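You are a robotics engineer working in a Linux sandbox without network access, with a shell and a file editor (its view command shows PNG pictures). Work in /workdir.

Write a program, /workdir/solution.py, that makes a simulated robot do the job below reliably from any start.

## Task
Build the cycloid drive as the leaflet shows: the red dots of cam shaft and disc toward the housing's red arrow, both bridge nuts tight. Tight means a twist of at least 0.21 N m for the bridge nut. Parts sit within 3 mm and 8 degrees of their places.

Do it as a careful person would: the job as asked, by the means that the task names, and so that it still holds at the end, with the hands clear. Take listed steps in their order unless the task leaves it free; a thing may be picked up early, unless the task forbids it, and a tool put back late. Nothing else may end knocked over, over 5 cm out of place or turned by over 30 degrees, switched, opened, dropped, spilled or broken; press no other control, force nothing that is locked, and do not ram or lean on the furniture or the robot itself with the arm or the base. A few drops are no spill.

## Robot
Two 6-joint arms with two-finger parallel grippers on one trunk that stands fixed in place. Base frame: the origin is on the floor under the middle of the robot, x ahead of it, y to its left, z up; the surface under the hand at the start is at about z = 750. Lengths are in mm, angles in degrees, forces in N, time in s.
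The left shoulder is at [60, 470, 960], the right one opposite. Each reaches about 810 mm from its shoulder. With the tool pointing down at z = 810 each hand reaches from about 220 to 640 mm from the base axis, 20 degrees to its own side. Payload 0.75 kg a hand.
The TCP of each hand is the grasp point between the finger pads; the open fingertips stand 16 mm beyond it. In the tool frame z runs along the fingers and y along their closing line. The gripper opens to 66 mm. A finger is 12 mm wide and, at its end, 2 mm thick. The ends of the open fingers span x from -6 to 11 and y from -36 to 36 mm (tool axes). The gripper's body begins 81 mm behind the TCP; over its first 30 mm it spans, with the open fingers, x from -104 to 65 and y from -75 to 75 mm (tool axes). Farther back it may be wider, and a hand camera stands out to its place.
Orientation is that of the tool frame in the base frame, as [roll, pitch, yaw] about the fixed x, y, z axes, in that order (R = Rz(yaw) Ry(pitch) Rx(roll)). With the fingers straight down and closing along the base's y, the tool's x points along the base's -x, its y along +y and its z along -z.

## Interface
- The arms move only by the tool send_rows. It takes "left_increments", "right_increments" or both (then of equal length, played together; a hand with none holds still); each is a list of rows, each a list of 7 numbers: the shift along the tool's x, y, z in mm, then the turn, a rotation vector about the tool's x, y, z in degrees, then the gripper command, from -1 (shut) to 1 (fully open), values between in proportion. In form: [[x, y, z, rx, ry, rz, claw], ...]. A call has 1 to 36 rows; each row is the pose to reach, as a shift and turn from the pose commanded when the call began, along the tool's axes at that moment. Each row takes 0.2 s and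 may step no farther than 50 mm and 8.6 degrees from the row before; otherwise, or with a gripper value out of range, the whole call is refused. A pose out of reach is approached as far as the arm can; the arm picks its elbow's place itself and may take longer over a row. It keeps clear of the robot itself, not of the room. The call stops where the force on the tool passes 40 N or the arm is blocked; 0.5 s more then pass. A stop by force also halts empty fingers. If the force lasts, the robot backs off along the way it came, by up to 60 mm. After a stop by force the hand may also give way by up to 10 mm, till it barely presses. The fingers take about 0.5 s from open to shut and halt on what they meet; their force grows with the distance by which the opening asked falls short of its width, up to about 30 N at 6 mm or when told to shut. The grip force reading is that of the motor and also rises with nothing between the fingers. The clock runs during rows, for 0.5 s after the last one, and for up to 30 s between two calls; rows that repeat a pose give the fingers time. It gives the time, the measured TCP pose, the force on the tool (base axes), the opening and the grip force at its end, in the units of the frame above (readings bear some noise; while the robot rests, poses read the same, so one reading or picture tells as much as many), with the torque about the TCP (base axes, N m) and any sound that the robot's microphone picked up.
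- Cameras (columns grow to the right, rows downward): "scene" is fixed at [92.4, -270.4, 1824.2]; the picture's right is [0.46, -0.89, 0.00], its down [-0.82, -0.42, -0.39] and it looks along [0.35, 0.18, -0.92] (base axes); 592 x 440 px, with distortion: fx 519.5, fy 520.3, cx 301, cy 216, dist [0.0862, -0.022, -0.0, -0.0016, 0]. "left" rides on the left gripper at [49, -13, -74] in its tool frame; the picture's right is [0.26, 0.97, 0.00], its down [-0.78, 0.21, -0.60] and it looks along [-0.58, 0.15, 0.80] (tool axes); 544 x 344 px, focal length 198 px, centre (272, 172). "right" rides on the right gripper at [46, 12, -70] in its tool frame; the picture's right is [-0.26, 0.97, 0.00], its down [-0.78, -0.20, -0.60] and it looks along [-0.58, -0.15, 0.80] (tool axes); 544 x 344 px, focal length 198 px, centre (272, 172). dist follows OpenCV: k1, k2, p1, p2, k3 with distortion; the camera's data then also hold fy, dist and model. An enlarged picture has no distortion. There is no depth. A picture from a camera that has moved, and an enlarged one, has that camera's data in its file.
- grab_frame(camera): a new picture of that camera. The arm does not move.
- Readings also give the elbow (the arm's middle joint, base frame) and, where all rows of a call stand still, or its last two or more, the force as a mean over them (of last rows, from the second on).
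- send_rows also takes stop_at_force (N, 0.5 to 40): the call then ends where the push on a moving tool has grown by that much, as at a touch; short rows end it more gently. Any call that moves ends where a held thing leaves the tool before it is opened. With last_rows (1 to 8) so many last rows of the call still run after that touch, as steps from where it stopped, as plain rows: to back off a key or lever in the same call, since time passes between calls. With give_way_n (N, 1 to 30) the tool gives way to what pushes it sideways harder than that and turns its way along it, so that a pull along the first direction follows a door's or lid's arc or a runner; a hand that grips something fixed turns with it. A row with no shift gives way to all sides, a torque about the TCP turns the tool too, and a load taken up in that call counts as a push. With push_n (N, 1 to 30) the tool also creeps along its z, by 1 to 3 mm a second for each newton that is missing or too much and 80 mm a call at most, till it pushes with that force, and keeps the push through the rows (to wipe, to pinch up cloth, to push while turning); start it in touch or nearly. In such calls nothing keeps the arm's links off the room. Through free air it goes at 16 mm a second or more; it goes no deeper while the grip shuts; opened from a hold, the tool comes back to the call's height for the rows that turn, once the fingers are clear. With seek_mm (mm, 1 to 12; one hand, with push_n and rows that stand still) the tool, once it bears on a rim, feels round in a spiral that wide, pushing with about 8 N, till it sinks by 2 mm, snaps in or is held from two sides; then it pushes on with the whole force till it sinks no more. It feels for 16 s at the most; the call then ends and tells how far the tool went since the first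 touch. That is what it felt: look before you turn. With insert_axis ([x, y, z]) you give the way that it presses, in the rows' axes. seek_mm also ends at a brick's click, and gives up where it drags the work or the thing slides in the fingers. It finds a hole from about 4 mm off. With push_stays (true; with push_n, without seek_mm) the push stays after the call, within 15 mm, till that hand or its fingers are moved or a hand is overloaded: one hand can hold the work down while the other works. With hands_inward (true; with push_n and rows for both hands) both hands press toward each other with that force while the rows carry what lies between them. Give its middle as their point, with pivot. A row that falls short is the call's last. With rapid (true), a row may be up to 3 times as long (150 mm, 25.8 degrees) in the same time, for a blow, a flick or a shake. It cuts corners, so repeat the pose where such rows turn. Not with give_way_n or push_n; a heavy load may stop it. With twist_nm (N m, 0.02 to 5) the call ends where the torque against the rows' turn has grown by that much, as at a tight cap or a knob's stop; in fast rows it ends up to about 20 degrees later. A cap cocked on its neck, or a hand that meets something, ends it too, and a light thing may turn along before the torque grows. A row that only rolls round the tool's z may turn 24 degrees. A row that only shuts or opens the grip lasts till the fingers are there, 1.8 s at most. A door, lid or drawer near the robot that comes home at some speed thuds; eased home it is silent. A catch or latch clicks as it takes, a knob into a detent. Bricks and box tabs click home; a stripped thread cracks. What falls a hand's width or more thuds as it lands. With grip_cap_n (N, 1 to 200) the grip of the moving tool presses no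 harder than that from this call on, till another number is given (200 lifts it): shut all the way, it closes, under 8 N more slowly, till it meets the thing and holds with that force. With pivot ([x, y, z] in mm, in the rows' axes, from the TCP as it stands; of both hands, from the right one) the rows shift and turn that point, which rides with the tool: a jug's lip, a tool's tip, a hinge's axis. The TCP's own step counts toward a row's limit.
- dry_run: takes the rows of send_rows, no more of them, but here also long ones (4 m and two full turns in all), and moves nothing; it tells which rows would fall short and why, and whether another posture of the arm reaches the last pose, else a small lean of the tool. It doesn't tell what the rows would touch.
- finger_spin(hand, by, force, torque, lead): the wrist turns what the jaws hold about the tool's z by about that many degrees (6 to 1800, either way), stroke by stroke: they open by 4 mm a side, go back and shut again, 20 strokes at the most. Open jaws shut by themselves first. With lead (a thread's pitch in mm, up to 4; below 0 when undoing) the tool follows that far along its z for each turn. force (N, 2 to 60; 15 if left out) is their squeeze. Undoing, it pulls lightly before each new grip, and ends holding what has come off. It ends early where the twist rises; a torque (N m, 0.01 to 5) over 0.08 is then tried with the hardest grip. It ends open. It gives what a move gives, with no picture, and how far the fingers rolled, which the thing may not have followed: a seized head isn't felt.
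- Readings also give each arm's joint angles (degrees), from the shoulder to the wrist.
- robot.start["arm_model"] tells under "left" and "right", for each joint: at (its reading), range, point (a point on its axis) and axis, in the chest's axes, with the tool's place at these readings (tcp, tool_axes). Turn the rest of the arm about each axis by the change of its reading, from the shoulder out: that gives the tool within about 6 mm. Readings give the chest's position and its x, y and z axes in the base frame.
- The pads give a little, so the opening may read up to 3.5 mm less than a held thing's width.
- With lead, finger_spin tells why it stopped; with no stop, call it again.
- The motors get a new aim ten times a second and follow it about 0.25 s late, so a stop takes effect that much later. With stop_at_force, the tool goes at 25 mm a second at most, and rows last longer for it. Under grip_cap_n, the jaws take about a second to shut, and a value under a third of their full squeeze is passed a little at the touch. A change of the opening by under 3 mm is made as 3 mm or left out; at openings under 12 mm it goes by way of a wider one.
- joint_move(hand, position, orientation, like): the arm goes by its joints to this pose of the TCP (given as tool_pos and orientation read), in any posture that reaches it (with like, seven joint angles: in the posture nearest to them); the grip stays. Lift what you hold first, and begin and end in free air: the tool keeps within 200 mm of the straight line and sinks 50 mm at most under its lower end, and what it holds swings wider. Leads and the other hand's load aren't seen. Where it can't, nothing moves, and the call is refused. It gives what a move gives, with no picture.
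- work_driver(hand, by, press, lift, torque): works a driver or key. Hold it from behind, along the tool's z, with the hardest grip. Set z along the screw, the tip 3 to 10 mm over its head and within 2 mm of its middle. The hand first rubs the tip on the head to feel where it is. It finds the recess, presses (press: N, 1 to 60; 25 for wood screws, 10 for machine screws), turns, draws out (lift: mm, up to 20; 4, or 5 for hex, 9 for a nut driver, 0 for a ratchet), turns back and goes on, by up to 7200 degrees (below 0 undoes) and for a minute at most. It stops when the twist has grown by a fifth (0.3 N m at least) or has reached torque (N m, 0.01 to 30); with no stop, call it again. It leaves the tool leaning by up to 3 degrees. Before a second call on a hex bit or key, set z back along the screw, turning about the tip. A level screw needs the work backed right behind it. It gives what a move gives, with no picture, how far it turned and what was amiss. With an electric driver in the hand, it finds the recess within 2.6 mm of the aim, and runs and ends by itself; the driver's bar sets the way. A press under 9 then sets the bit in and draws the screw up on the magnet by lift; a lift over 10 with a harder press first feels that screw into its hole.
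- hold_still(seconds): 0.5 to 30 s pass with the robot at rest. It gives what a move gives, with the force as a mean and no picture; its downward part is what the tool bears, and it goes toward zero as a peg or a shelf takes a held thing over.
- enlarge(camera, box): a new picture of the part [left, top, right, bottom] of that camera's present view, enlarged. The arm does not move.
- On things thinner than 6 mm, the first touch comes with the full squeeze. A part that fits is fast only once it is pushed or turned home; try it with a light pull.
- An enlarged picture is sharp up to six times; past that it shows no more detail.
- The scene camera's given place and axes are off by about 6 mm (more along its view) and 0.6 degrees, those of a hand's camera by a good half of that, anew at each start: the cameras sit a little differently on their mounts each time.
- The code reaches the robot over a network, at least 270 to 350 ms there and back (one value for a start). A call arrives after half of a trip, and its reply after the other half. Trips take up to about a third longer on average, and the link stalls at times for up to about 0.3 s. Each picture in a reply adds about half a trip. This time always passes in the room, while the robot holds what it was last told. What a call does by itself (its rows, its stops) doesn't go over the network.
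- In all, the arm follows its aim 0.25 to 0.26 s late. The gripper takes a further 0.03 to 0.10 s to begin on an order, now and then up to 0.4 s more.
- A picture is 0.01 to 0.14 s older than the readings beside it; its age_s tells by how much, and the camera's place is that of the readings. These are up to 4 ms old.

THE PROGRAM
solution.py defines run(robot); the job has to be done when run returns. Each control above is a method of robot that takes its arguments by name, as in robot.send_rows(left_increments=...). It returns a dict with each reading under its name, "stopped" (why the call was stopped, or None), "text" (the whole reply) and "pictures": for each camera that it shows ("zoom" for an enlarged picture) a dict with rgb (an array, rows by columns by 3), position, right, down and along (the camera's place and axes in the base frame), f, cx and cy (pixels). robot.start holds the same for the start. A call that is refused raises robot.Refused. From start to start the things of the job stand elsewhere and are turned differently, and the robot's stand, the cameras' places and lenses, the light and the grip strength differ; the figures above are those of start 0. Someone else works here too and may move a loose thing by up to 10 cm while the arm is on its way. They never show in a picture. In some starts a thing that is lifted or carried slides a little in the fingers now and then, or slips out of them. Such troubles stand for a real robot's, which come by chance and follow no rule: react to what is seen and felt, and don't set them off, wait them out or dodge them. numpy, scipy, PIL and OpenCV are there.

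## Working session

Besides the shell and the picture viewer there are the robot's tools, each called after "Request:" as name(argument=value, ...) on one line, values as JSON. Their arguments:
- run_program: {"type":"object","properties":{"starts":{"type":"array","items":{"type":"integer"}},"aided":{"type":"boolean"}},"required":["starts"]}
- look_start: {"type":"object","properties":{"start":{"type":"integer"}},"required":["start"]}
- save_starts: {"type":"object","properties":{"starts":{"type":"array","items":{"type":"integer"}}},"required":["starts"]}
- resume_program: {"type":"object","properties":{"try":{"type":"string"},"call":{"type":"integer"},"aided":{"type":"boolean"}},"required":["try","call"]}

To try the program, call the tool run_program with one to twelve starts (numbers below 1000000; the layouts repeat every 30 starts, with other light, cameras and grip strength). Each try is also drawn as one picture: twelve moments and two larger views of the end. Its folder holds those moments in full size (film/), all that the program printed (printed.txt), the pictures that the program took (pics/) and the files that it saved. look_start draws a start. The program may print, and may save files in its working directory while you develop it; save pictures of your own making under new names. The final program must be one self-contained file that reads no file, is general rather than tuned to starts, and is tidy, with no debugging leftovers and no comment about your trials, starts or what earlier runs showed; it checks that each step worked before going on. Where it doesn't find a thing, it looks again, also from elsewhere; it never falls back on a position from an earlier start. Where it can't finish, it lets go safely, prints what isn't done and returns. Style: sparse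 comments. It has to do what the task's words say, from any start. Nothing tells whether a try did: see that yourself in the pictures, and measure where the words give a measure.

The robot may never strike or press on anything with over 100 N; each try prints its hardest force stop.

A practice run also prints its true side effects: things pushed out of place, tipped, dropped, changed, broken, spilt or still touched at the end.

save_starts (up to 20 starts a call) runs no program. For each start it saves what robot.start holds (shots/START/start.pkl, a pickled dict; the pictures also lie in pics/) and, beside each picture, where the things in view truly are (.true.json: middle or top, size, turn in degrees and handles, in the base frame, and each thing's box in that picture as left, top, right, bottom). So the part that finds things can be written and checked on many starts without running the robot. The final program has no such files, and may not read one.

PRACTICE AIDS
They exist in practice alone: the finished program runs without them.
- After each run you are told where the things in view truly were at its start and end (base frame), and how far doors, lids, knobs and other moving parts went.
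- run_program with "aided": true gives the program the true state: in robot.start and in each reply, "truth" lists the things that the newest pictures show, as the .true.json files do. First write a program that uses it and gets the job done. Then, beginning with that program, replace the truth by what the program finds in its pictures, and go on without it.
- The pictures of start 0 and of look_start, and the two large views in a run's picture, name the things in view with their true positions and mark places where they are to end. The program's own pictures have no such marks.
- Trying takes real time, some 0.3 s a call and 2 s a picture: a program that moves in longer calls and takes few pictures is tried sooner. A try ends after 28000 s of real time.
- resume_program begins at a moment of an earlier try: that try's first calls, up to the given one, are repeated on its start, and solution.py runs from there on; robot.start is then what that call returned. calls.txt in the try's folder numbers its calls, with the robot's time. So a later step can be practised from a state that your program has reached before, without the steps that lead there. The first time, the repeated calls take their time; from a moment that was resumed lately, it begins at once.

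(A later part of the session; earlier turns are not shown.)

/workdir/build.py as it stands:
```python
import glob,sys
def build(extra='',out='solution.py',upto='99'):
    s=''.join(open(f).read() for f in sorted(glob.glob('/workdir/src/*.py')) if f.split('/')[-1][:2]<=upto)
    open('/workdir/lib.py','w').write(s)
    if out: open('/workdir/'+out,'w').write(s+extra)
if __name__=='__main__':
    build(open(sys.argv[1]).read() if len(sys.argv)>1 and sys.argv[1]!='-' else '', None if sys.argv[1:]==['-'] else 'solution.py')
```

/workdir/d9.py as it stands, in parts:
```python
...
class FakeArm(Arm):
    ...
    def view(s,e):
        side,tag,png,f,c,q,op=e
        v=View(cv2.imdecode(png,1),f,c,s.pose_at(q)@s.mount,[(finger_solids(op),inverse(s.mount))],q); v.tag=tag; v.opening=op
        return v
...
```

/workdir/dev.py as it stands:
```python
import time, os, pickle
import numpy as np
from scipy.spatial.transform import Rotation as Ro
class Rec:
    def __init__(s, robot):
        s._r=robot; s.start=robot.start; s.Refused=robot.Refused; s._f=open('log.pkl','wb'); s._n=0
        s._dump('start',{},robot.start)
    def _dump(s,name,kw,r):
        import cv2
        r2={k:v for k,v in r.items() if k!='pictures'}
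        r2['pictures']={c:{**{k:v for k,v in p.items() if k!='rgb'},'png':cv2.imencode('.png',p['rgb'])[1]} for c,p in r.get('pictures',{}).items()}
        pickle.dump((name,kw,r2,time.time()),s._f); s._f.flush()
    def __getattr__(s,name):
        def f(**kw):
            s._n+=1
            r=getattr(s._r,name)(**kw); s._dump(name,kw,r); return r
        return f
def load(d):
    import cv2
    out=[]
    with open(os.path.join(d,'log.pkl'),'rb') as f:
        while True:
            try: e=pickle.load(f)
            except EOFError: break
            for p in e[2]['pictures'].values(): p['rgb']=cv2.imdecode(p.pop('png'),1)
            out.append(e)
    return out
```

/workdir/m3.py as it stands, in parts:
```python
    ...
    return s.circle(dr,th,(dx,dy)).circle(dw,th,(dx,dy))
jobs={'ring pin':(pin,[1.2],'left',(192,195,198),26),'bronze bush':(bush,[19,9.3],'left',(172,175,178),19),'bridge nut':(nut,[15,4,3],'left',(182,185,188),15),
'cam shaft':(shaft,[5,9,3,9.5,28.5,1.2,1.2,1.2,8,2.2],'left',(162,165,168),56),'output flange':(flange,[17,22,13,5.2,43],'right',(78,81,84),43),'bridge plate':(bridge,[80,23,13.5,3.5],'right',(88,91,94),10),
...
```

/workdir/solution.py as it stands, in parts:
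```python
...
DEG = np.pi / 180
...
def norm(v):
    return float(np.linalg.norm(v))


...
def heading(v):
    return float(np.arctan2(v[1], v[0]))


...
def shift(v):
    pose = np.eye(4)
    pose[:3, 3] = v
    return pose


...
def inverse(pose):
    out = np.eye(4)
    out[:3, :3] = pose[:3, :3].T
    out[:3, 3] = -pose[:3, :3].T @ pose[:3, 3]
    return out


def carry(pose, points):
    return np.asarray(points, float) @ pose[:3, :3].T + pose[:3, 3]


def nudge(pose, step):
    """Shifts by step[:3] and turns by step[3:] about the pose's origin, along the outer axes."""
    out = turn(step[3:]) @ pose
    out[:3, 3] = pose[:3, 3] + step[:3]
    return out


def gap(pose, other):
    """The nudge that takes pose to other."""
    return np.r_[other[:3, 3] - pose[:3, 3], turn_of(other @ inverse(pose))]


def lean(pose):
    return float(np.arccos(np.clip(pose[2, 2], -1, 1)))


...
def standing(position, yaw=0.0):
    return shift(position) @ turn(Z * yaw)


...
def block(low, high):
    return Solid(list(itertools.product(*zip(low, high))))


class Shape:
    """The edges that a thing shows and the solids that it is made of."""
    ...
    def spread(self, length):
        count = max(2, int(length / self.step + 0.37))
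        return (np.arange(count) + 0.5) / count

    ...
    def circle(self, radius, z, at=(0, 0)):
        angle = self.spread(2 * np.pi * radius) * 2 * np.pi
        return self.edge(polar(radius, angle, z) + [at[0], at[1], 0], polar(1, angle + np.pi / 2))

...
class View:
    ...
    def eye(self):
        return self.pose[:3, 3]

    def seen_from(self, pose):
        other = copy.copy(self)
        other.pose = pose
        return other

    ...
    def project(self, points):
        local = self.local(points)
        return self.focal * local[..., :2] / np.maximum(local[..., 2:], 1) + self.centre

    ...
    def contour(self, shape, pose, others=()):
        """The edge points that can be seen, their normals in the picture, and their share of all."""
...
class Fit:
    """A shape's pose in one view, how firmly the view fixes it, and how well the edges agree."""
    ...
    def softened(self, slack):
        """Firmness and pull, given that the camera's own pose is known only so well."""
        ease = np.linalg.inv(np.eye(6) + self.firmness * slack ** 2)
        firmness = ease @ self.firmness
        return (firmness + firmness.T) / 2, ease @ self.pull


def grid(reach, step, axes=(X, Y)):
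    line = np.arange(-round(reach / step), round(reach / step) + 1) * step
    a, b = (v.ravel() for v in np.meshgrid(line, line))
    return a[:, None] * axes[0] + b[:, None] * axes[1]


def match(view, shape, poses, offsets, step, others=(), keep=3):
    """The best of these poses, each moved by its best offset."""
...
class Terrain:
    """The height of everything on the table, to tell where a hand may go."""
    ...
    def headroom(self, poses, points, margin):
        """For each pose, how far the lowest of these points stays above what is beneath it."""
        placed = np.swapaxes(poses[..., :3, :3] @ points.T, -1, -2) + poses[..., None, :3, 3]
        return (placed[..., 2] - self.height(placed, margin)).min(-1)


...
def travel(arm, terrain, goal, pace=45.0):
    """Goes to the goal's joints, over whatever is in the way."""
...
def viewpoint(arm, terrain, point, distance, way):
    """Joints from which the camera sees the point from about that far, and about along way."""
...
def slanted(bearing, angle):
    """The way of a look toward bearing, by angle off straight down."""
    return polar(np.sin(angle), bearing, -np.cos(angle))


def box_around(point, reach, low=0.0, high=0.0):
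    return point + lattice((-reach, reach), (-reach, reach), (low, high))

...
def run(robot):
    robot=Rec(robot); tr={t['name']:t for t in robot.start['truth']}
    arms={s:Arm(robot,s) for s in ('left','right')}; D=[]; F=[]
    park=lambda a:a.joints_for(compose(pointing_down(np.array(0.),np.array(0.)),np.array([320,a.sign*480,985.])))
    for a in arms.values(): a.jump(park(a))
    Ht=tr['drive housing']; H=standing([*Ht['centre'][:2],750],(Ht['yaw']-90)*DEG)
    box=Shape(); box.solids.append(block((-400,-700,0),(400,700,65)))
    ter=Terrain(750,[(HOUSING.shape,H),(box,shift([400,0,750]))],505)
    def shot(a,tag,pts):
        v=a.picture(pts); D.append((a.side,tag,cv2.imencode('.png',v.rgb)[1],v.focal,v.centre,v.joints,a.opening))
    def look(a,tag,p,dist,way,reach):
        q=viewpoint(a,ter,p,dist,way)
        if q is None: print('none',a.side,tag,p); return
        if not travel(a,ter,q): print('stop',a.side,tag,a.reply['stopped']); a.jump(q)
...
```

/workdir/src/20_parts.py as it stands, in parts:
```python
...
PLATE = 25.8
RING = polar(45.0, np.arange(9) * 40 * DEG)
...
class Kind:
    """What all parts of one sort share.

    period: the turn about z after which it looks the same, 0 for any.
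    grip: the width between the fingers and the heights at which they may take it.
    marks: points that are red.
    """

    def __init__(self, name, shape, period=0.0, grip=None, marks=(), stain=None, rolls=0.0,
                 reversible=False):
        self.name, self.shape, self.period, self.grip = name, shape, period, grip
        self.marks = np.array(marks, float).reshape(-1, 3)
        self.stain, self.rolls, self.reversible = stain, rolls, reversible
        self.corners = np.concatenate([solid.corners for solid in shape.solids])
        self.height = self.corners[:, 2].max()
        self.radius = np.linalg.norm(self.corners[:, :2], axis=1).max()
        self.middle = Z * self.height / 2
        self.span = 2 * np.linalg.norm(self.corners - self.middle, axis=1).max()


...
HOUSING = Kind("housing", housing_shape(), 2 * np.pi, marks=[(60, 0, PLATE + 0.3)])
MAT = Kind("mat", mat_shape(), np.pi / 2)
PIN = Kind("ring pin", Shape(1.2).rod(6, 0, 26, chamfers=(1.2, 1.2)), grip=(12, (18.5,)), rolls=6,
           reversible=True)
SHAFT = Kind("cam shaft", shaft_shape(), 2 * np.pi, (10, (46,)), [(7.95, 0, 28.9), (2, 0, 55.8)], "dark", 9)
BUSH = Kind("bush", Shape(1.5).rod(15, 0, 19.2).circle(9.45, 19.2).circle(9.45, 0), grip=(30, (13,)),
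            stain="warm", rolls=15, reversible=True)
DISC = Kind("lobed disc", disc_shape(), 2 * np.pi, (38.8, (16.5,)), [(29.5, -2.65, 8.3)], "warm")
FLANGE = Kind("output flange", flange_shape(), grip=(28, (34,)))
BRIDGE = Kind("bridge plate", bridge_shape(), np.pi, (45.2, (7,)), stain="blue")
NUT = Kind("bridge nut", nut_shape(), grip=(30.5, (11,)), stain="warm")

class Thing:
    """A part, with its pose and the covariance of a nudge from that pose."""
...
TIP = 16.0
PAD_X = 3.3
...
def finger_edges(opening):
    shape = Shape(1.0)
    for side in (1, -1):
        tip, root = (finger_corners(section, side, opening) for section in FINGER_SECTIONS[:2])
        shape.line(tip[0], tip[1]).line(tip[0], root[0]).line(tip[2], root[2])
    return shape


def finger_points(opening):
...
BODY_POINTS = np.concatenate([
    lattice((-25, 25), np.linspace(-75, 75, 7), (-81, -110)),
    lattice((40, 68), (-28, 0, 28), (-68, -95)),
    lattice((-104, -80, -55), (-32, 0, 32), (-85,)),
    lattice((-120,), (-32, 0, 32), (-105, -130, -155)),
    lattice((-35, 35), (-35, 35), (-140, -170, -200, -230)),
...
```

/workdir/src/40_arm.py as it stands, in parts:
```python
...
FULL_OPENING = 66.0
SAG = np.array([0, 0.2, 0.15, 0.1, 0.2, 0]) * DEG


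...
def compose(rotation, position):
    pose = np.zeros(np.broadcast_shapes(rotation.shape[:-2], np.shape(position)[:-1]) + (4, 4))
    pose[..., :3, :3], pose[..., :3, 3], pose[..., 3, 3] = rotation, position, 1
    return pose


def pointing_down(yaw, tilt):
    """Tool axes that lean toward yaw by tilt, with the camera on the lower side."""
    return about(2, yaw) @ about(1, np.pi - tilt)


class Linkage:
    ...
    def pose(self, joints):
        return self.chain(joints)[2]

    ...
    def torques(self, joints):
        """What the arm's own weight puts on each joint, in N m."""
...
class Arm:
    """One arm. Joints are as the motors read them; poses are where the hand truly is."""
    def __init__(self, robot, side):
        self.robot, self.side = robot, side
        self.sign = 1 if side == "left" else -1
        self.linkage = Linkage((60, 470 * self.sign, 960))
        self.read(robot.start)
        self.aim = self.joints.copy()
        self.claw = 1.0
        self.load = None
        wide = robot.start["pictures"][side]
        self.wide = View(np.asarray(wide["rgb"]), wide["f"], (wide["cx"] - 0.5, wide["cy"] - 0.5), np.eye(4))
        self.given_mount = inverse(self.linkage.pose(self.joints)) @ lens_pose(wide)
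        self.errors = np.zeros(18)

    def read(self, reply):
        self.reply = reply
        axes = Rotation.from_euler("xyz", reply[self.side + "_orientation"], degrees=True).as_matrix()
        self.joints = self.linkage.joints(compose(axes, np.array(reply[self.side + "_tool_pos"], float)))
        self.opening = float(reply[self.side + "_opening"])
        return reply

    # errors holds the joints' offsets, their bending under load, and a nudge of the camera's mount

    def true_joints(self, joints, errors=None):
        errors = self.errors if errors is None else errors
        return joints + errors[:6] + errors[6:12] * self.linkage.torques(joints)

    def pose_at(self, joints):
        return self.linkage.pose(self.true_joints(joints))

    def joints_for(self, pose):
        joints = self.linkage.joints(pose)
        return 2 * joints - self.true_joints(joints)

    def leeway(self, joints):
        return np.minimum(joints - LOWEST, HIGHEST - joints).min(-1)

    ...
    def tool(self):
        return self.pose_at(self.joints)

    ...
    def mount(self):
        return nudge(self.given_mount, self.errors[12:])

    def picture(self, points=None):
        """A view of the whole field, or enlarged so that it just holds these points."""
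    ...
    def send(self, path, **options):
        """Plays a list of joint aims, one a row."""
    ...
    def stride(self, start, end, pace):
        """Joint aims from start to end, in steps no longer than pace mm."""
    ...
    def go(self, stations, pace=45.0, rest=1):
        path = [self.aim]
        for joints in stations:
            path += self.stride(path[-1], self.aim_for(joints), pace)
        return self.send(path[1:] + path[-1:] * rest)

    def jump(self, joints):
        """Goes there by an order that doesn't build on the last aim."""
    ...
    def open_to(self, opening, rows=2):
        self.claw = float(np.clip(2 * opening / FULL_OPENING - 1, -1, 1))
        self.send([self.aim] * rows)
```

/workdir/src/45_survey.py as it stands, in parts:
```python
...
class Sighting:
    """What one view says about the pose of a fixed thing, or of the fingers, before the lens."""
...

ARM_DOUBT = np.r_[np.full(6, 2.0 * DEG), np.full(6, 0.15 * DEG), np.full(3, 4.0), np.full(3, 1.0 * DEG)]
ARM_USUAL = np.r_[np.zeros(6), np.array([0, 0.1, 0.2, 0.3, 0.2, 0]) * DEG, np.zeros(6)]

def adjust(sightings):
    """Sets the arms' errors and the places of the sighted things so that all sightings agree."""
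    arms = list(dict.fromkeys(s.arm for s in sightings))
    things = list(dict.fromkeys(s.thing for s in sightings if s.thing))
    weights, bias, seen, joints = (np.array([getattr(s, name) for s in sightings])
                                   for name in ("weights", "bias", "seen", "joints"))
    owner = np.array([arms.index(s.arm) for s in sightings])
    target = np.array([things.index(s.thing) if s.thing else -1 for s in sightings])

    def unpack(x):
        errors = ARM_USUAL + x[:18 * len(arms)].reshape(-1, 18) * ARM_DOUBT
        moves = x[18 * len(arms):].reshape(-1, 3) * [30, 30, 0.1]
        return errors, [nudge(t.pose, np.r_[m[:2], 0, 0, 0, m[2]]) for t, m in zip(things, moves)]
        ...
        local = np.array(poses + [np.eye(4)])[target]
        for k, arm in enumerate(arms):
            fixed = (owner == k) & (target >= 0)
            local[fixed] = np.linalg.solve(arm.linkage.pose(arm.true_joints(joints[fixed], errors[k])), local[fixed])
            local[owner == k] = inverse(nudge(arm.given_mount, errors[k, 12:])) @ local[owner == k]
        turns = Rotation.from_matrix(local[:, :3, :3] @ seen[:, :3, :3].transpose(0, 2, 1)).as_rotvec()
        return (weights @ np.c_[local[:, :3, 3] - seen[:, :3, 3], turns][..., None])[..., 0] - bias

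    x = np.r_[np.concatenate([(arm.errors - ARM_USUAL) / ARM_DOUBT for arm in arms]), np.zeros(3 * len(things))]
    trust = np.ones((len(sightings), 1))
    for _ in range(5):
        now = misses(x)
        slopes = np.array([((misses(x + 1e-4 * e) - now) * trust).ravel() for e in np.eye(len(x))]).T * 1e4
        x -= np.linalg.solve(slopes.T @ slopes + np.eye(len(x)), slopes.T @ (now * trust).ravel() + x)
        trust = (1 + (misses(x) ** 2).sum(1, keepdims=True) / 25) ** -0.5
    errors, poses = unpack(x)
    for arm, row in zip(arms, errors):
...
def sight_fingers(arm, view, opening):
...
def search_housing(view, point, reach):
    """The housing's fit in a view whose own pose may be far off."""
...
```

```bash
cd /workdir && python3 - <<'EOF'
s=open('src/45_survey.py').read()
a=s.index("ARM_DOUBT ="); b=s.index("def adjust")
s=s[:a]+s[b:]
s=s.replace("\n\n\n\ndef adjust","\n\n\ndef adjust")
open('src/45_survey.py','w').write(s)
s=open('src/40_arm.py').read()
s=s.replace("SAG = np.array([0, 0.2, 0.15, 0.1, 0.2, 0]) * DEG\n","""SAG = np.array([0, 0.04, 0.03, 0, 0, 0]) * DEG

# An arm's errors: the joints' offsets, their bending per N m, and a nudge of the camera's mount.
ARM_USUAL = np.r_[np.array([0, 0.15, -0.6, 0, 0, 0, 0, 0, 0.15, 0.27, 0.17, 0]) * DEG, np.zeros(6)]
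ARM_DOUBT = np.r_[np.array([1, 0.7, 0.7, 2.5, 1.7, 3.5, 0, 0.05, 0.08, 0.1, 0.1, 0]) * DEG, [4] * 3, [0.7 * DEG] * 3]
""")
s=s.replace("        self.errors = np.zeros(18)\n","        self.errors = ARM_USUAL.copy()\n")
s=s.replace("    # errors holds the joints' offsets, their bending under load, and a nudge of the camera's mount\n\n","")
open('src/40_arm.py','w').write(s)
s=open('src/45_survey.py').read()
s=s.replace("(arm.errors - ARM_USUAL) / ARM_DOUBT for","(arm.errors - ARM_USUAL) / (ARM_DOUBT + 1e-12) for")
open('src/45_survey.py','w').write(s)
s=open('src/20_parts.py').read()
s=s.replace("grip=(12, (18.5,))","grip=(12, 13)").replace("(10, (46,))","(10, 41)").replace("grip=(30, (13,))","grip=(30, 9)").replace("(38.8, (16.5,))","(38.8, 13)").replace("grip=(28, (34,))","grip=(28, 29)").replace("(45.2, (7,))","(45.2, 3)").replace("grip=(30.5, (11,))","grip=(30.5, 7)")
s=s.replace("grip: the width between the fingers and the heights at which they may take it.","grip: the width between the fingers, and the height of their tips.")
open('src/20_parts.py','w').write(s)
EOF
cat > t2.py <<'EOF'

import sys; sys.path.insert(0,'/workdir')
from dev import Rec
import pickle
np.set_printoptions(precision=2,suppress=True,linewidth=200)
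LOG=open('trace.txt','w')
def say(*a): print(*a,file=LOG,flush=True)
TILTS=np.array([0,7,-7,14,-14,21,-21,30,-30,40,-40,45,-45,50,-50])*DEG
AZ=np.arange(24)*15*DEG
def holds(kind):
    axes=pointing_down(AZ[None,:],TILTS[:,None]+0*AZ)
    return compose(axes,Z*kind.grip[1]-axes@np.array([PAD_X,0,TIP-0.7]))
def costs(arm,ter,kind,pose):
    poses=pose@holds(kind); q=arm.joints_for(poses)
    f=ter.headroom(poses,finger_points(kind.grip[0]+8),2); b=ter.headroom(poses,BODY_POINTS,6)
    c=np.abs(TILTS)[:,None]/(10*DEG)+np.abs(q[...,5])/(180*DEG)+np.abs(q[...,3])/(90*DEG)
    return c+1e3*((arm.leeway(q)<2*DEG)|(f<1)|(b<5)),poses
def sharpen(thing,view,others=(),reach=5.0,step=0.8,slack=(0.2,0.1*DEG)):
    slack=np.repeat(slack,3); own=np.linalg.inv(thing.spread)
    found=match(view,thing.shape,[thing.pose],grid(reach,step,view.pose[:3,:2].T),step,others)
    if not found: return None
    fit=Fit(view,thing.shape,found[0][1],thing.pose,np.linalg.inv(thing.spread+np.diag(slack**2)),others)
    firm,pull=fit.softened(slack)
    thing.spread=np.linalg.inv(own+firm); thing.pose=nudge(thing.pose,thing.spread@(firm@gap(thing.pose,fit.pose)+pull))
    return fit
N=[0]
def keep(view,items,name):
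    im=np.clip(255*(view.rgb/230.)**.7,0,255).astype(np.uint8)
    for sh,T in items:
        P,_,_=view.contour(sh,T)
        for u in view.project(P): cv2.circle(im,tuple(int(round(a*16)) for a in u),8,(0,255,0),-1,cv2.LINE_AA,4)
    cv2.imwrite(f'k{N[0]:03d}_{name}.jpg',im[...,::-1]); N[0]+=1
def state(a):
    r=a.reply; s=a.side
    return f"t{r['time_s']:.0f} stop={r['stopped']} F{np.array(r[s+'_ft_force'])} T{np.array(r[s+'_ft_torque'])} lag{(a.aim-a.joints)/DEG} op{a.opening} gf{r[s+'_grasp_force']}"
def line(a,pose,pace=12,n=3):
    p0=a.pose_at(a.aim+SAG*a.linkage.torques(a.aim)); g=gap(p0,pose)
    return a.go([a.joints_for(nudge(p0,g*k/n)) for k in range(1,n+1)],pace)
def calibrate(robot,arms,H,ter):
    S=[]
    for a in arms:
        c=H.pose[:3,3]+[0,0,26]; sw=heading(c-a.linkage.shoulder)
        for i,(b,ang,d) in enumerate(((0,20,240),(70,30,190),(140,25,190),(-140,25,190),(-70,40,190),(0,55,200),(0,5,150))):
            q=viewpoint(a,ter,c,d,slanted(sw+b*DEG,ang*DEG))
            if q is None: continue
            travel(a,ter,q)
            if i==0:
                a.open_to(40,3); v=a.picture(carry(a.tool,box_around(np.array([0,0,0.]),34,-12,16))); f=sight_fingers(a,v,a.opening); S.append(Sighting(a,f,None,(.3,.2*DEG))); adjust(S); a.claw=1.
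            v=a.picture(box_around(c,90 if i==0 else 65)); f=search_housing(v,c,60 if i<3 else 24)
            if f and f.score>.55: S.append(Sighting(a,f,H,(.5,.15*DEG))); r=adjust(S)
        travel(a,ter,park(a))
    say('cal',np.sqrt((r**2).mean()))
park=lambda a:a.joints_for(compose(pointing_down(np.array(0.),np.array(0.)),np.array([320,a.sign*480,985.])))
KINDS={k.name:k for k in (PIN,SHAFT,DISC,FLANGE,BRIDGE,NUT)}; KINDS['bronze bush']=BUSH
def run(robot):
    robot=Rec(robot); tr=robot.start['truth']
    arms={s:Arm(robot,s) for s in ('left','right')}
    for a in arms.values(): a.jump(park(a))
    tr=robot.grab_frame(camera='scene')['truth']
    Ht=[t for t in tr if t['name']=='drive housing'][0]; H=Thing(HOUSING,standing([*Ht['centre'][:2],750],(Ht['yaw']-90)*DEG)); H0=H.pose.copy()
    box=Shape(); box.solids.append(block((-400,-700,0),(400,700,65)))
    a=arms['left']
    calibrate(robot,[a],H,Terrain(750,[H.body,(box,shift([400,0,750]))],505))
    fix=H.pose@inverse(H0); things=[]
    for t in tr:
        if t['name'] in KINDS:
            k=KINDS[t['name']]; things.append(Thing(k,fix@standing(np.array(t['centre'])-k.middle,(t['yaw']-90)*DEG))); things[-1].tilt=t['tilt']
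    done=[]; free=list(range(9)); n=0
    for pin in [t for t in things if t.kind is PIN and t.tilt==0]:
        rest=[t.body for t in things if t is not pin]+[H.body]+done
        ter=Terrain(756,rest,590); c0,p0=costs(a,ter,PIN,pin.pose); best=None
        for h in free:
            c1,p1=costs(a,ter,PIN,H.pose@shift(RING[h]+Z*(PLATE-8))); c=c0.min(1)+c1.min(1); j=c.argmin()
            if best is None or c[j]<best[0]: best=(c[j],h,j,c0[j].argmin(),c1[j].argmin())
        if best[0]>500: say('no plan'); continue
        _,h,j,i0,i1=best; G=holds(PIN); say('--- pin',n,'hole',h,'tilt',TILTS[j]/DEG,'q',a.joints_for(pin.pose@G[j,i0])/DEG)
        a.claw=2*28/66-1
        travel(a,Terrain(756,rest+[pin.body],590),a.joints_for(shift(Z*35)@pin.pose@G[j,i0]))
        pin.spread=np.diag(np.array([4,4,1.5,1*DEG,1*DEG,1*DEG])**2); was=pin.pose
        v=a.picture(box_around(pin.middle,24)); f=sharpen(pin,v,reach=9); keep(v,[pin.body],'pick'); say('seen',round(f.score,2),gap(was,pin.pose)[:3])
        goal=pin.pose@G[j,i0]; line(a,shift(Z*16)@goal); e=gap(a.tool,shift(Z*16)@goal); say('above',e[:3],state(a))
        line(a,goal); say('at',gap(a.tool,goal)[:3],state(a))
        a.open_to(0,3); say('shut',gap(a.tool,goal)[:3],state(a))
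        held=Thing(PIN,inverse(a.tool)@pin.pose); held.pose[1,3]=0; held.spread=np.diag(np.array([2,.5,2,2*DEG,6*DEG,2*DEG])**2); a.load=held; things.remove(pin)
        def inhand(tag):
            held.spread=np.diag(np.array([2,.5,2,2*DEG,6*DEG,2*DEG])**2)
            v=a.picture(carry(a.tool,box_around(held.middle,13,-13,13))).seen_from(a.mount); f=sharpen(held,v); keep(v,[held.body,(finger_edges(a.opening),np.eye(4))],tag)
            say(tag,round(f.score,2),'foot',held.pose[:3,3],'axis',held.pose[:3,2]/DEG,'sd',np.sqrt(np.diag(held.spread))[:3])
        line(a,shift(Z*40)@goal,30); inhand('hand')
        seat=shift(RING[h]+Z*PLATE)@G[j,i1]@inverse(G[j,i0])
        travel(a,ter,a.joints_for(shift(Z*25)@H.pose@seat@inverse(held.pose)))
        inhand('hand2')
        L=Thing(HOUSING,H.pose,3,1.5*DEG); v=a.picture(box_around(H.pose[:3,3]+Z*PLATE,50)); f=sharpen(L,v,[(PIN.shape,a.tool@held.pose)]+done,step=1); keep(v,[L.body],'housing'); say('housing',round(f.score,2),gap(H.pose,L.pose)/np.r_[1,1,1,DEG,DEG,DEG])
        T=L.pose@seat
        def off(): 
            p=inverse(L.pose@shift(RING[h]+Z*PLATE))@a.tool@held.pose; return np.r_[p[:3,3],lean(p)/DEG]
        line(a,shift(Z*4)@T@inverse(held.pose)); say('hover',off(),state(a))
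        mode=(n+int(Ht['centre'][0]))%3
        if mode>0:
            for it in range(4):
                if norm(off()[:2])<.7: break
                want=a.joints_for(shift(Z*4)@T@inverse(held.pose)); aim=a.aim+want-a.joints; up=aim+a.joints_for(shift(Z*24)@T@inverse(held.pose))-want+np.array([.8,0,0,1,0,0])*DEG
                a.send([up,up]+a.stride(up,aim,8)+[aim]); say('hop',off(),state(a))
        down=a.tool[:3,:3].T@-Z
        if mode<2:
            r=a.read(robot.send_rows(left_increments=[[0,0,0,0,0,0,-1]]*3,push_n=8,seek_mm=4,insert_axis=down.tolist())); say('seek',off(),state(a)); say(r['text'][:500].replace('\n',' | '))
            inhand('hand3'); a.claw=2*22/66-1; a.read(robot.send_rows(left_increments=[[0,0,0,0,0,0,a.claw]]*3)); say('open',off(),state(a))
            a.read(robot.send_rows(left_increments=[[*(-down*k),0,0,0,a.claw] for k in (10,20,30,40)])); a.jump(a.joints)
        else:
            base=a.aim-a.joints_for(shift(Z*4)@T@inverse(held.pose))
            for z in (-2,-7,-12):
                a.send(a.stride(a.aim,base+a.joints_for(shift(Z*z)@T@inverse(held.pose)),4)); say('push',z,off(),state(a))
            inhand('hand3'); a.open_to(22,3); say('open',off(),state(a)); line(a,shift(Z*35)@a.tool,15)
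        a.load=None; done.append((PIN.shape,H.pose@shift(RING[h]+Z*(PLATE-8)))); free.remove(h); n+=1
        v=a.picture(box_around(T[:3,3],25)); keep(v,[(PIN.shape,shift(-8*Z)@T)],'after')
        say('truth',[(t['centre'],t['tilt']) for t in robot.grab_frame(camera='scene')['truth'] if t['name'] in('ring pin','drive housing') and norm(np.array(t['centre'][:2])-Ht['centre'][:2])<70])
    travel(a,Terrain(756,[t.body for t in things]+[H.body]+done,590),park(a))
EOF
python3 build.py t2.py && python3 -c "import ast;ast.parse(open('solution.py').read())"
```

```text
(no output)
```

Request:
run_program(starts=[4,19], aided=true)

```text
start 4: the program ran to its end; ended at 389 s after 206 calls; force stops 0; side effects: none; picture: runs/010_start4/film.png
truly, at the start (base frame, mm): drive housing middle [380.0, -1.0, 786.0], turned -7.0 degrees; ring pin middle [462.0, 283.0, 771.0], turned -141.0 degrees; ring pin middle [425.0, 185.0, 771.0], turned -103.0 degrees; ring pin middle [494.0, 251.0, 771.0], turned 171.0 degrees; ring pin middle [335.0, 212.0, 771.0], turned 171.0 degrees; ring pin middle [425.0, 239.0, 771.0], turned -81.0 degrees; ring pin middle [423.0, 368.0, 763.0], turned 114.0 degrees; ring pin middle [342.0, 304.0, 771.0], turned -105.0 degrees; ring pin middle [551.0, 354.0, 771.0], turned -37.0 degrees; ring pin middle [501.0, 219.0, 771.0], turned -144.0 degrees; cam shaft middle [426.0, 124.0, 786.0], turned 25.0 degrees; bronze bush middle [571.0, 108.0, 764.0], turned -8.0 degrees; lobed disc middle [319.0, -276.0, 766.0], turned -178.0 degrees; output flange middle [406.0, -425.0, 779.0], turned -136.0 degrees; bridge plate middle [517.0, -351.0, 770.0], turned -94.0 degrees; bridge nut middle [394.0, 293.0, 765.0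], turned -167.0 degrees
truly, at the end (base frame, mm): drive housing middle [377.0, 6.0, 786.0], turned -11.0 degrees; ring pin middle [422.0, 21.0, 783.0], turned 179.0 degrees; ring pin middle [400.0, 44.0, 781.0], turned -115.0 degrees; ring pin middle [370.0, 50.0, 781.0], turned 138.0 degrees; ring pin middle [342.0, -22.0, 781.0], turned 111.0 degrees; ring pin middle [344.0, 35.0, 781.0], turned -102.0 degrees; ring pin middle [332.0, 7.0, 781.0], turned 79.0 degrees; ring pin middle [394.0, -23.0, 782.0], turned -133.0 degrees; ring pin middle [361.0, -38.0, 782.0], turned -101.0 degrees; ring pin middle [419.0, -10.0, 781.0], turned -147.0 degrees; cam shaft middle [441.0, 158.0, 767.0], turned -23.0 degrees; lobed disc middle [319.0, -276.0, 766.0], turned -178.0 degrees; output flange middle [406.0, -425.0, 779.0], turned -136.0 degrees; bridge plate middle [517.0, -351.0, 770.0], turned -94.0 degrees; bridge nut middle [394.0, 293.0, 765.0], turned -167.0 degrees; bridge nut middle [465.0, 370.0, 759.0], turned -4.0 degrees

start 19: the program ran to its end; ended at 368 s after 177 calls; force stops 0; side effects: none; picture: runs/010_start19/film.png
truly, at the start (base frame, mm): drive housing middle [363.0, -18.0, 786.0], turned 57.0 degrees; ring pin middle [263.0, 263.0, 756.0], turned -93.0 degrees; ring pin middle [455.0, 424.0, 763.0], turned 22.0 degrees; ring pin middle [498.0, 425.0, 763.0], turned 121.0 degrees; ring pin middle [306.0, 307.0, 771.0], turned 26.0 degrees; ring pin middle [357.0, 253.0, 771.0], turned 77.0 degrees; ring pin middle [338.0, 340.0, 771.0], turned 152.0 degrees; ring pin middle [322.0, 387.0, 771.0], turned 57.0 degrees; ring pin middle [307.0, 254.0, 771.0], turned -155.0 degrees; ring pin middle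 [391.0, 397.0, 771.0], turned 128.0 degrees; cam shaft middle [288.0, 192.0, 786.0], turned 138.0 degrees; bronze bush middle [452.0, 231.0, 768.0], turned -40.0 degrees; lobed disc middle [357.0, -230.0, 768.0], turned -18.0 degrees; output flange middle [375.0, -383.0, 779.0], turned 65.0 degrees; bridge plate middle [474.0, -285.0, 770.0], turned -88.0 degrees; bridge nut middle [440.0, 380.0, 765.0], turned 175.0 degrees
truly, at the end (base frame, mm): drive housing middle [363.0, -16.0, 786.0], turned 58.0 degrees; ring pin middle [263.0, 263.0, 756.0], turned -93.0 degrees; ring pin middle [323.0, -37.0, 781.0], turned -27.0 degrees; ring pin middle [319.0, -7.0, 781.0], turned 61.0 degrees; ring pin middle [336.0, 20.0, 781.0], turned -1.0 degrees; ring pin middle [365.0, 29.0, 781.0], turned 62.0 degrees; ring pin middle [393.0, 18.0, 781.0], turned 104.0 degrees; ring pin middle [407.0, -2.0, 782.0], turned 160.0 degrees; ring pin middle [401.0, -39.0, 781.0], turned -170.0 degrees; ring pin middle [346.0, -58.0, 781.0], turned 42.0 degrees; cam shaft middle [288.0, 192.0, 786.0], turned 138.0 degrees; bronze bush middle [452.0, 231.0, 768.0], turned -40.0 degrees; lobed disc middle [357.0, -230.0, 768.0], turned -18.0 degrees; output flange middle [375.0, -383.0, 779.0], turned 65.0 degrees; bridge plate middle [474.0, -285.0, 770.0], turned -88.0 degrees; bridge nut middle [440.0, 380.0, 765.0], turned 175.0 degrees
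```

```bash
cd /workdir; head -70 runs/010_start4/trace.txt | cut -c1-420
```

```text
cal 0.5534244215071877
--- pin 0 hole 3 tilt 0.0 q [-24.83  43.7   86.83  -0.6   47.96  -4.56]
seen 0.64 [ 2.59 -1.84 -0.09]
above [ 4.81 -1.85  2.83] t43 stop=None F[-5.6  2.6  1.6] T[0.04 0.28 0.01] lag[-0.09 -0.3  -0.77  0.39 -0.15 -0.45] op28.0 gf0.0
at [ 2.38 -0.88  1.32] t45 stop=None F[-2.1  0.9  3.6] T[0.07 0.19 0.05] lag[-0.1  -0.26 -0.49  0.37  0.03 -0.47] op28.0 gf0.2
shut [ 2.38 -0.88  1.62] t46 stop=None F[-4.2  1.4  3.2] T[-0.06 -0.04  0.02] lag[-0.1  -0.3  -0.49  0.37  0.08 -0.47] op10.6 gf33.0
hand 0.81 foot [ 0.45  0.18 26.59] axis [  0.41   0.05 -57.29] sd [0.23 0.2  0.32]
hand2 0.74 foot [ 0.44  0.19 26.78] axis [  0.15   0.12 -57.3 ] sd [0.24 0.2  0.34]
housing 0.84 [-0.2  -0.39  0.08 -0.2  -0.04 -0.08]
hover [ 0.65 -0.8   3.53  0.42] t55 stop=None F[ 1.4 -0.8  2.4] T[ 0.12  0.19 -0.01] lag[ 0.13 -0.92  0.83 -0.07 -0.82  0.09] op10.6 gf32.8
hop [-5.05  2.49 -0.14  0.62] t57 stop=None F[  9. -10.   6.] T[ 0.29  0.08 -0.04] lag[-0.22 -1.17  0.5  -0.55 -0.66 -0.01] op10.6 gf33.5
hop [ 1.04 -1.71  2.18  0.25] t59 stop=None F[ 5.8 -7.1  0.8] T[ 0.19  0.02 -0.03] lag[-0.12 -1.29  0.39 -0.31 -0.52  0.06] op10.6 gf32.9
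hop [-0.14 -0.12  5.15  0.23] t61 stop=None F[ 3.7 -5.2  0.4] T[ 0.27  0.08 -0.03] lag[-0.17 -0.9  -0.14 -0.18 -0.18  0.1 ] op10.6 gf33.1
push -2 [1.02 1.04 3.7  0.7 ] t62 stop=None F[ 0.9 -2.   2.8] T[ 0.19  0.05 -0.01] lag[-0.17 -0.46 -0.13 -0.17 -0.14  0.09] op10.6 gf32.4
push -7 [ 1.53  1.16 -0.6   0.73] t64 stop=None F[1.1 0.1 4.5] T[0.18 0.1  0.01] lag[-0.18 -0.53  0.15 -0.07 -0.34  0.05] op10.6 gf33.1
push -12 [ 1.46  1.17 -1.11  0.82] t65 stop=None F[ 4.6 -4.  12.8] T[ 0.33  0.17 -0.03] lag[-0.19 -0.03  0.04 -0.07 -0.64  0.04] op10.6 gf33.0
hand3 0.76 foot [ 0.61  0.23 26.53] axis [  0.08  -0.1  -57.3 ] sd [0.23 0.2  0.33]
open [ 0.68  0.72 -1.24  0.63] t68 stop=None F[ 3.7 -4.3  0.5] T[0.09 0.21 0.01] lag[-0.17  0.04 -0.16 -0.17 -0.6   0.09] op21.6 gf0.0
truth [([380.0, -1.0, 786.0], 0), ([421.0, 18.0, 781.0], 0)]
--- pin 1 hole 4 tilt 0.0 q [-38.09  46.83  80.78  -0.61  50.88   4.18]
seen 0.65 [ 1.12 -1.2   0.51]
above [ 1.34 -0.44  0.57] t77 stop=None F[ 0.3 -0.6  2.4] T[0.11 0.16 0.01] lag[ 0.12 -0.21 -0.41 -0.17  0.14  0.23] op27.7 gf0.1
at [ 0.43  0.14 -0.47] t78 stop=None F[ 1.1 -1.7  3.3] T[0.12 0.18 0.04] lag[ 0.1  -0.16 -0.28 -0.14  0.16  0.17] op27.7 gf0.1
shut [ 0.54 -0.05 -0.17] t80 stop=None F[ 1.5 -1.1  7.1] T[ 0.19  0.12 -0.01] lag[ 0.04 -0.16 -0.34 -0.01  0.22  0.03] op10.6 gf32.9
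hand 0.89 foot [ 2.36  0.16 28.65] axis [  0.51  -0.06 -57.29] sd [0.22 0.19 0.3 ]
hand2 0.79 foot [ 2.31  0.17 28.97] axis [  0.23   0.08 -57.3 ] sd [0.23 0.2  0.32]
housing 0.87 [-0.02 -0.26  0.35 -0.2  -0.19  0.13]
hover [ 0.39 -1.06  3.74  0.49] t88 stop=None F[ 0.1 -1.2  3.1] T[0.11 0.16 0.03] lag[ 0.1  -0.74  0.56  0.02 -0.78 -0.07] op10.6 gf33.1
seek [ 1.34  0.37 -8.68  0.61] t106 stop=None F[-7.7  9.  12.4] T[0.01 0.05 0.04] lag[ 0.1  -1.21 -1.06 -0.08  2.4  -0.25] op10.6 gf32.8
time_s: 106.3 | left_tool_pos: [400.9, 32.9, 796.8] | left_orientation: [-179.6, 2.2, 128.7] | left_ft_force: [-7.7, 9.0, 12.4] | left_mean force: [-0.05, 0.35, 10.04] | left_ft_torque: [0.01, 0.05, 0.04] | left_opening: 10.6 | left_grasp_force: 32.8 | left_joint angles: [51.9, 50.0, 0.0, 61.7, 0.4, 66.2, 0.4] | left_elbow: [225.0, 258.9, 1106.8] | right_tool_pos: [318.6, -479.4, 982.5] | right_orientation: [-180.0, 
hand3 0.46 foot [-0.79  0.59 30.64] axis [  4.29  -0.44 -57.13] sd [0.3  0.21 0.51]
open [  3.7    3.48 -10.15   4.81] t109 stop=None F[ 2.8 -5.1  0.2] T[0.13 0.21 0.03] lag[ 0.13 -1.27 -0.9  -0.19  2.4  -0.38] op21.6 gf0.0
truth [([380.0, -1.0, 786.0], 0), ([421.0, 18.0, 781.0], 0), ([401.0, 39.0, 781.0], 0)]
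--- pin 2 hole 5 tilt 0.0 q [-26.62  50.18  74.25  -0.6   54.04  -3.36]
seen 0.67 [ 1.65 -2.23  0.74]
above [ 3.3  -3.15  2.13] t119 stop=None F[-6.5  3.1  1.5] T[ 0.14  0.12 -0.03] lag[-0.06 -0.19 -0.84 -0.28 -0.02 -0.07] op27.7 gf0.1
at [ 0.89 -1.79  0.42] t121 stop=None F[-1.   1.3  2.6] T[ 0.13  0.14 -0.06] lag[-0.08 -0.24 -0.37 -0.19 -0.03 -0.05] op27.7 gf0.0
shut [ 1.49 -1.49  0.9 ] t122 stop=None F[-5.7  3.4  2.2] T[-0.03 -0.22 -0.01] lag[-0.06 -0.34 -0.29 -0.05 -0.21 -0.11] op10.6 gf32.7
hand 0.86 foot [ 0.86  0.18 27.79] axis [  0.96   0.06 -57.29] sd [0.23 0.2  0.31]
hand2 0.85 foot [ 0.91  0.16 27.81] axis [  0.79   0.14 -57.29] sd [0.23 0.2  0.3 ]
housing 0.81 [-0.08  0.13  0.39 -0.14 -0.01  0.04]
hover [ 0.22 -1.13  4.64  0.16] t131 stop=None F[ 1.2 -2.1  2.6] T[0.15 0.19 0.03] lag[ 0.09 -0.3  -0.08  0.04 -0.23  0.02] op10.6 gf33.4
hop [-1.54  2.38  3.45  0.37] t134 stop=None F[ 2.  -1.8  2.6] T[ 0.21  0.08 -0.06] lag[-0.06 -0.5   0.19 -0.35 -0.36 -0.01] op10.6 gf32.5
hop [-0.23 -0.51  2.34  0.09] t136 stop=None F[ 2.9 -3.1  2.1] T[ 0.22  0.05 -0.05] lag[-0.   -0.59  0.02 -0.42 -0.15  0.12] op10.6 gf33.2
seek [ 1.39  0.35 -8.04  0.79] t154 stop=None F[-5.   7.7 10.9] T[-0.11 -0.03  0.07] lag[-0.07 -1.27 -0.86 -0.13  2.21  0.2 ] op10.6 gf33.0
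time_s: 153.9 | left_tool_pos: [369.6, 37.4, 796.2] | left_orientation: [-179.2, 1.6, 129.3] | left_ft_force: [-5.0, 7.7, 10.9] | left_mean force: [-0.38, 1.5, 10.06] | left_ft_torque: [-0.11, -0.03, 0.07] | left_opening: 10.6 | left_grasp_force: 33.0 | left_joint angles: [54.1, 45.8, 0.0, 70.1, 0.8, 62.5, 3.0] | left_elbow: [210.1, 261.8, 1126.9] | right_tool_pos: [318.4, -479.6, 982.9] | right_orientation: [-180.0,
hand3 0.51 foot [-0.62 -0.19 28.07] axis [  3.29   1.13 -57.19] sd [0.46 0.26 0.5 ]
open [ 3.2   1.84 -8.52  3.63] t157 stop=None F[ 4.  -4.8  0.1] T[0.08 0.16 0.03] lag[-0.04 -1.3  -0.85 -0.25  2.43 -0.02] op21.6 gf0.0
truth [([380.0, -1.0, 786.0], 0), ([421.0, 18.0, 781.0], 0), ([401.0, 39.0, 781.0], 0), ([370.0, 43.0, 781.0], 0)]
--- pin 3 hole 8 tilt 0.0 q [-43.5   35.1  103.23  -0.6   40.18  -5.23]
seen 0.75 [ 1.9  -0.39  0.3 ]
above [-0.05  0.46 -0.36] t166 stop=None F[ 1.1 -1.   3.2] T[ 0.17  0.14 -0.04] lag[ 0.11 -0.35  0.2  -0.16 -0.4   0.25] op27.7 gf0.0
at [-0.28  0.79 -0.32] t168 stop=None F[ 0.9 -0.2  3. ] T[ 0.2   0.1  -0.02] lag[ 0.11 -0.35  0.2  -0.15 -0.28  0.23] op27.7 gf0.0
shut [-0.26  0.8   0.09] t169 stop=None F[ 2.1 -1.7  6.5] T[ 0.24  0.12 -0.09] lag[ 0.06 -0.36  0.1  -0.01 -0.06  0.07] op10.6 gf33.4
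hand 0.57 foot [ 3.26 -0.3  28.6 ] axis [  0.9    1.22 -57.28] sd [0.26 0.21 0.37]
hand2 0.81 foot [ 3.56  0.12 28.73] axis [  0.16   0.1  -57.3 ] sd [0.22 0.19 0.32]
housing 0.84 [-0.6   0.07  0.05 -0.01 -0.1  -0.03]
hover [ 0.17 -1.02  4.42  0.19] t178 stop=None F[ 1.2 -3.4  3.1] T[0.25 0.02 0.  ] lag[ 0.16 -0.35 -0.12 -0.16 -0.14  0.14] op10.6 gf32.8
hop [-2.94  1.21  0.06  0.32] t180 stop=None F[ 5.4 -8.7  5. ] T[ 0.29  0.09 -0.03] lag[-0.08 -0.49 -0.61 -0.23  0.19 -0.04] op10.6 gf32.6
hop [0.58 0.73 7.19 0.05] t182 stop=None F[-1.3  1.5  3.1] T[ 0.13  0.02 -0.04] lag[-0.13 -0.61  0.24 -0.18 -0.57  0.16] op10.6 gf33.1
hop [ 0.83 -0.74  1.8   0.06] t184 stop=None F[ 2.6 -4.5  2.3] T[0.21 0.02 0.01] lag[-0.04 -0.88  0.36 -0.12 -0.43  0.07] op10.6 gf32.7
hop [-4.62  2.99  0.48  0.48] t186 stop=None F[ 3.7 -6.   3.6] T[ 0.24 -0.01 -0.04] lag[-0.44 -1.   -0.11 -0.41 -0.23 -0.01] op10.6 gf33.3
push -2 [-2.67  3.8  -0.01  0.25] t188 stop=None F[ 4.5 -6.4  6.8] T[ 0.35  0.05 -0.02] lag[-0.41 -0.62  0.23 -0.36 -0.45  0.  ] op10.6 gf33.1
push -7 [-1.62  4.36 -0.09  0.67] t189 stop=None F[ 5.1 -7.7 12.6] T[ 0.44  0.06 -0.04] lag[-0.38  0.04 -0.1  -0.41 -0.27 -0.06] op10.6 gf33.1
push -12 [ 0.5   5.49 -0.07  1.13] t190 stop=None F[ 3.7 -5.1 15.2] T[ 0.42  0.08 -0.06] lag[-0.36  0.3   0.36 -0.35 -0.5  -0.06] op10.6 gf33.0
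hand3 0.74 foot [ 3.9   0.3  28.54] axis [ -0.68  -0.36 -57.29] sd [0.23 0.19 0.33]
open [0.35 5.52 0.3  0.87] t193 stop=None F[ 1.1 -1.3  0.6] T[ 0.12  0.   -0.02] lag[-0.36  0.37  0.26 -0.34 -0.37 -0.05] op21.6 gf0.1
truth [([380.0, -1.0, 786.0], 0), ([421.0, 18.0, 781.0], 0), ([401.0, 39.0, 781.0], 0), ([370.0, 43.0, 781.0], 0), ([346.0, -29.0, 785.0], 20)]
--- pin 4 hole 6 tilt 0.0 q [-32.41  42.22  89.68  -0.61  46.6    2.86]
seen 0.6 [ 1.59 -1.13  0.12]
```

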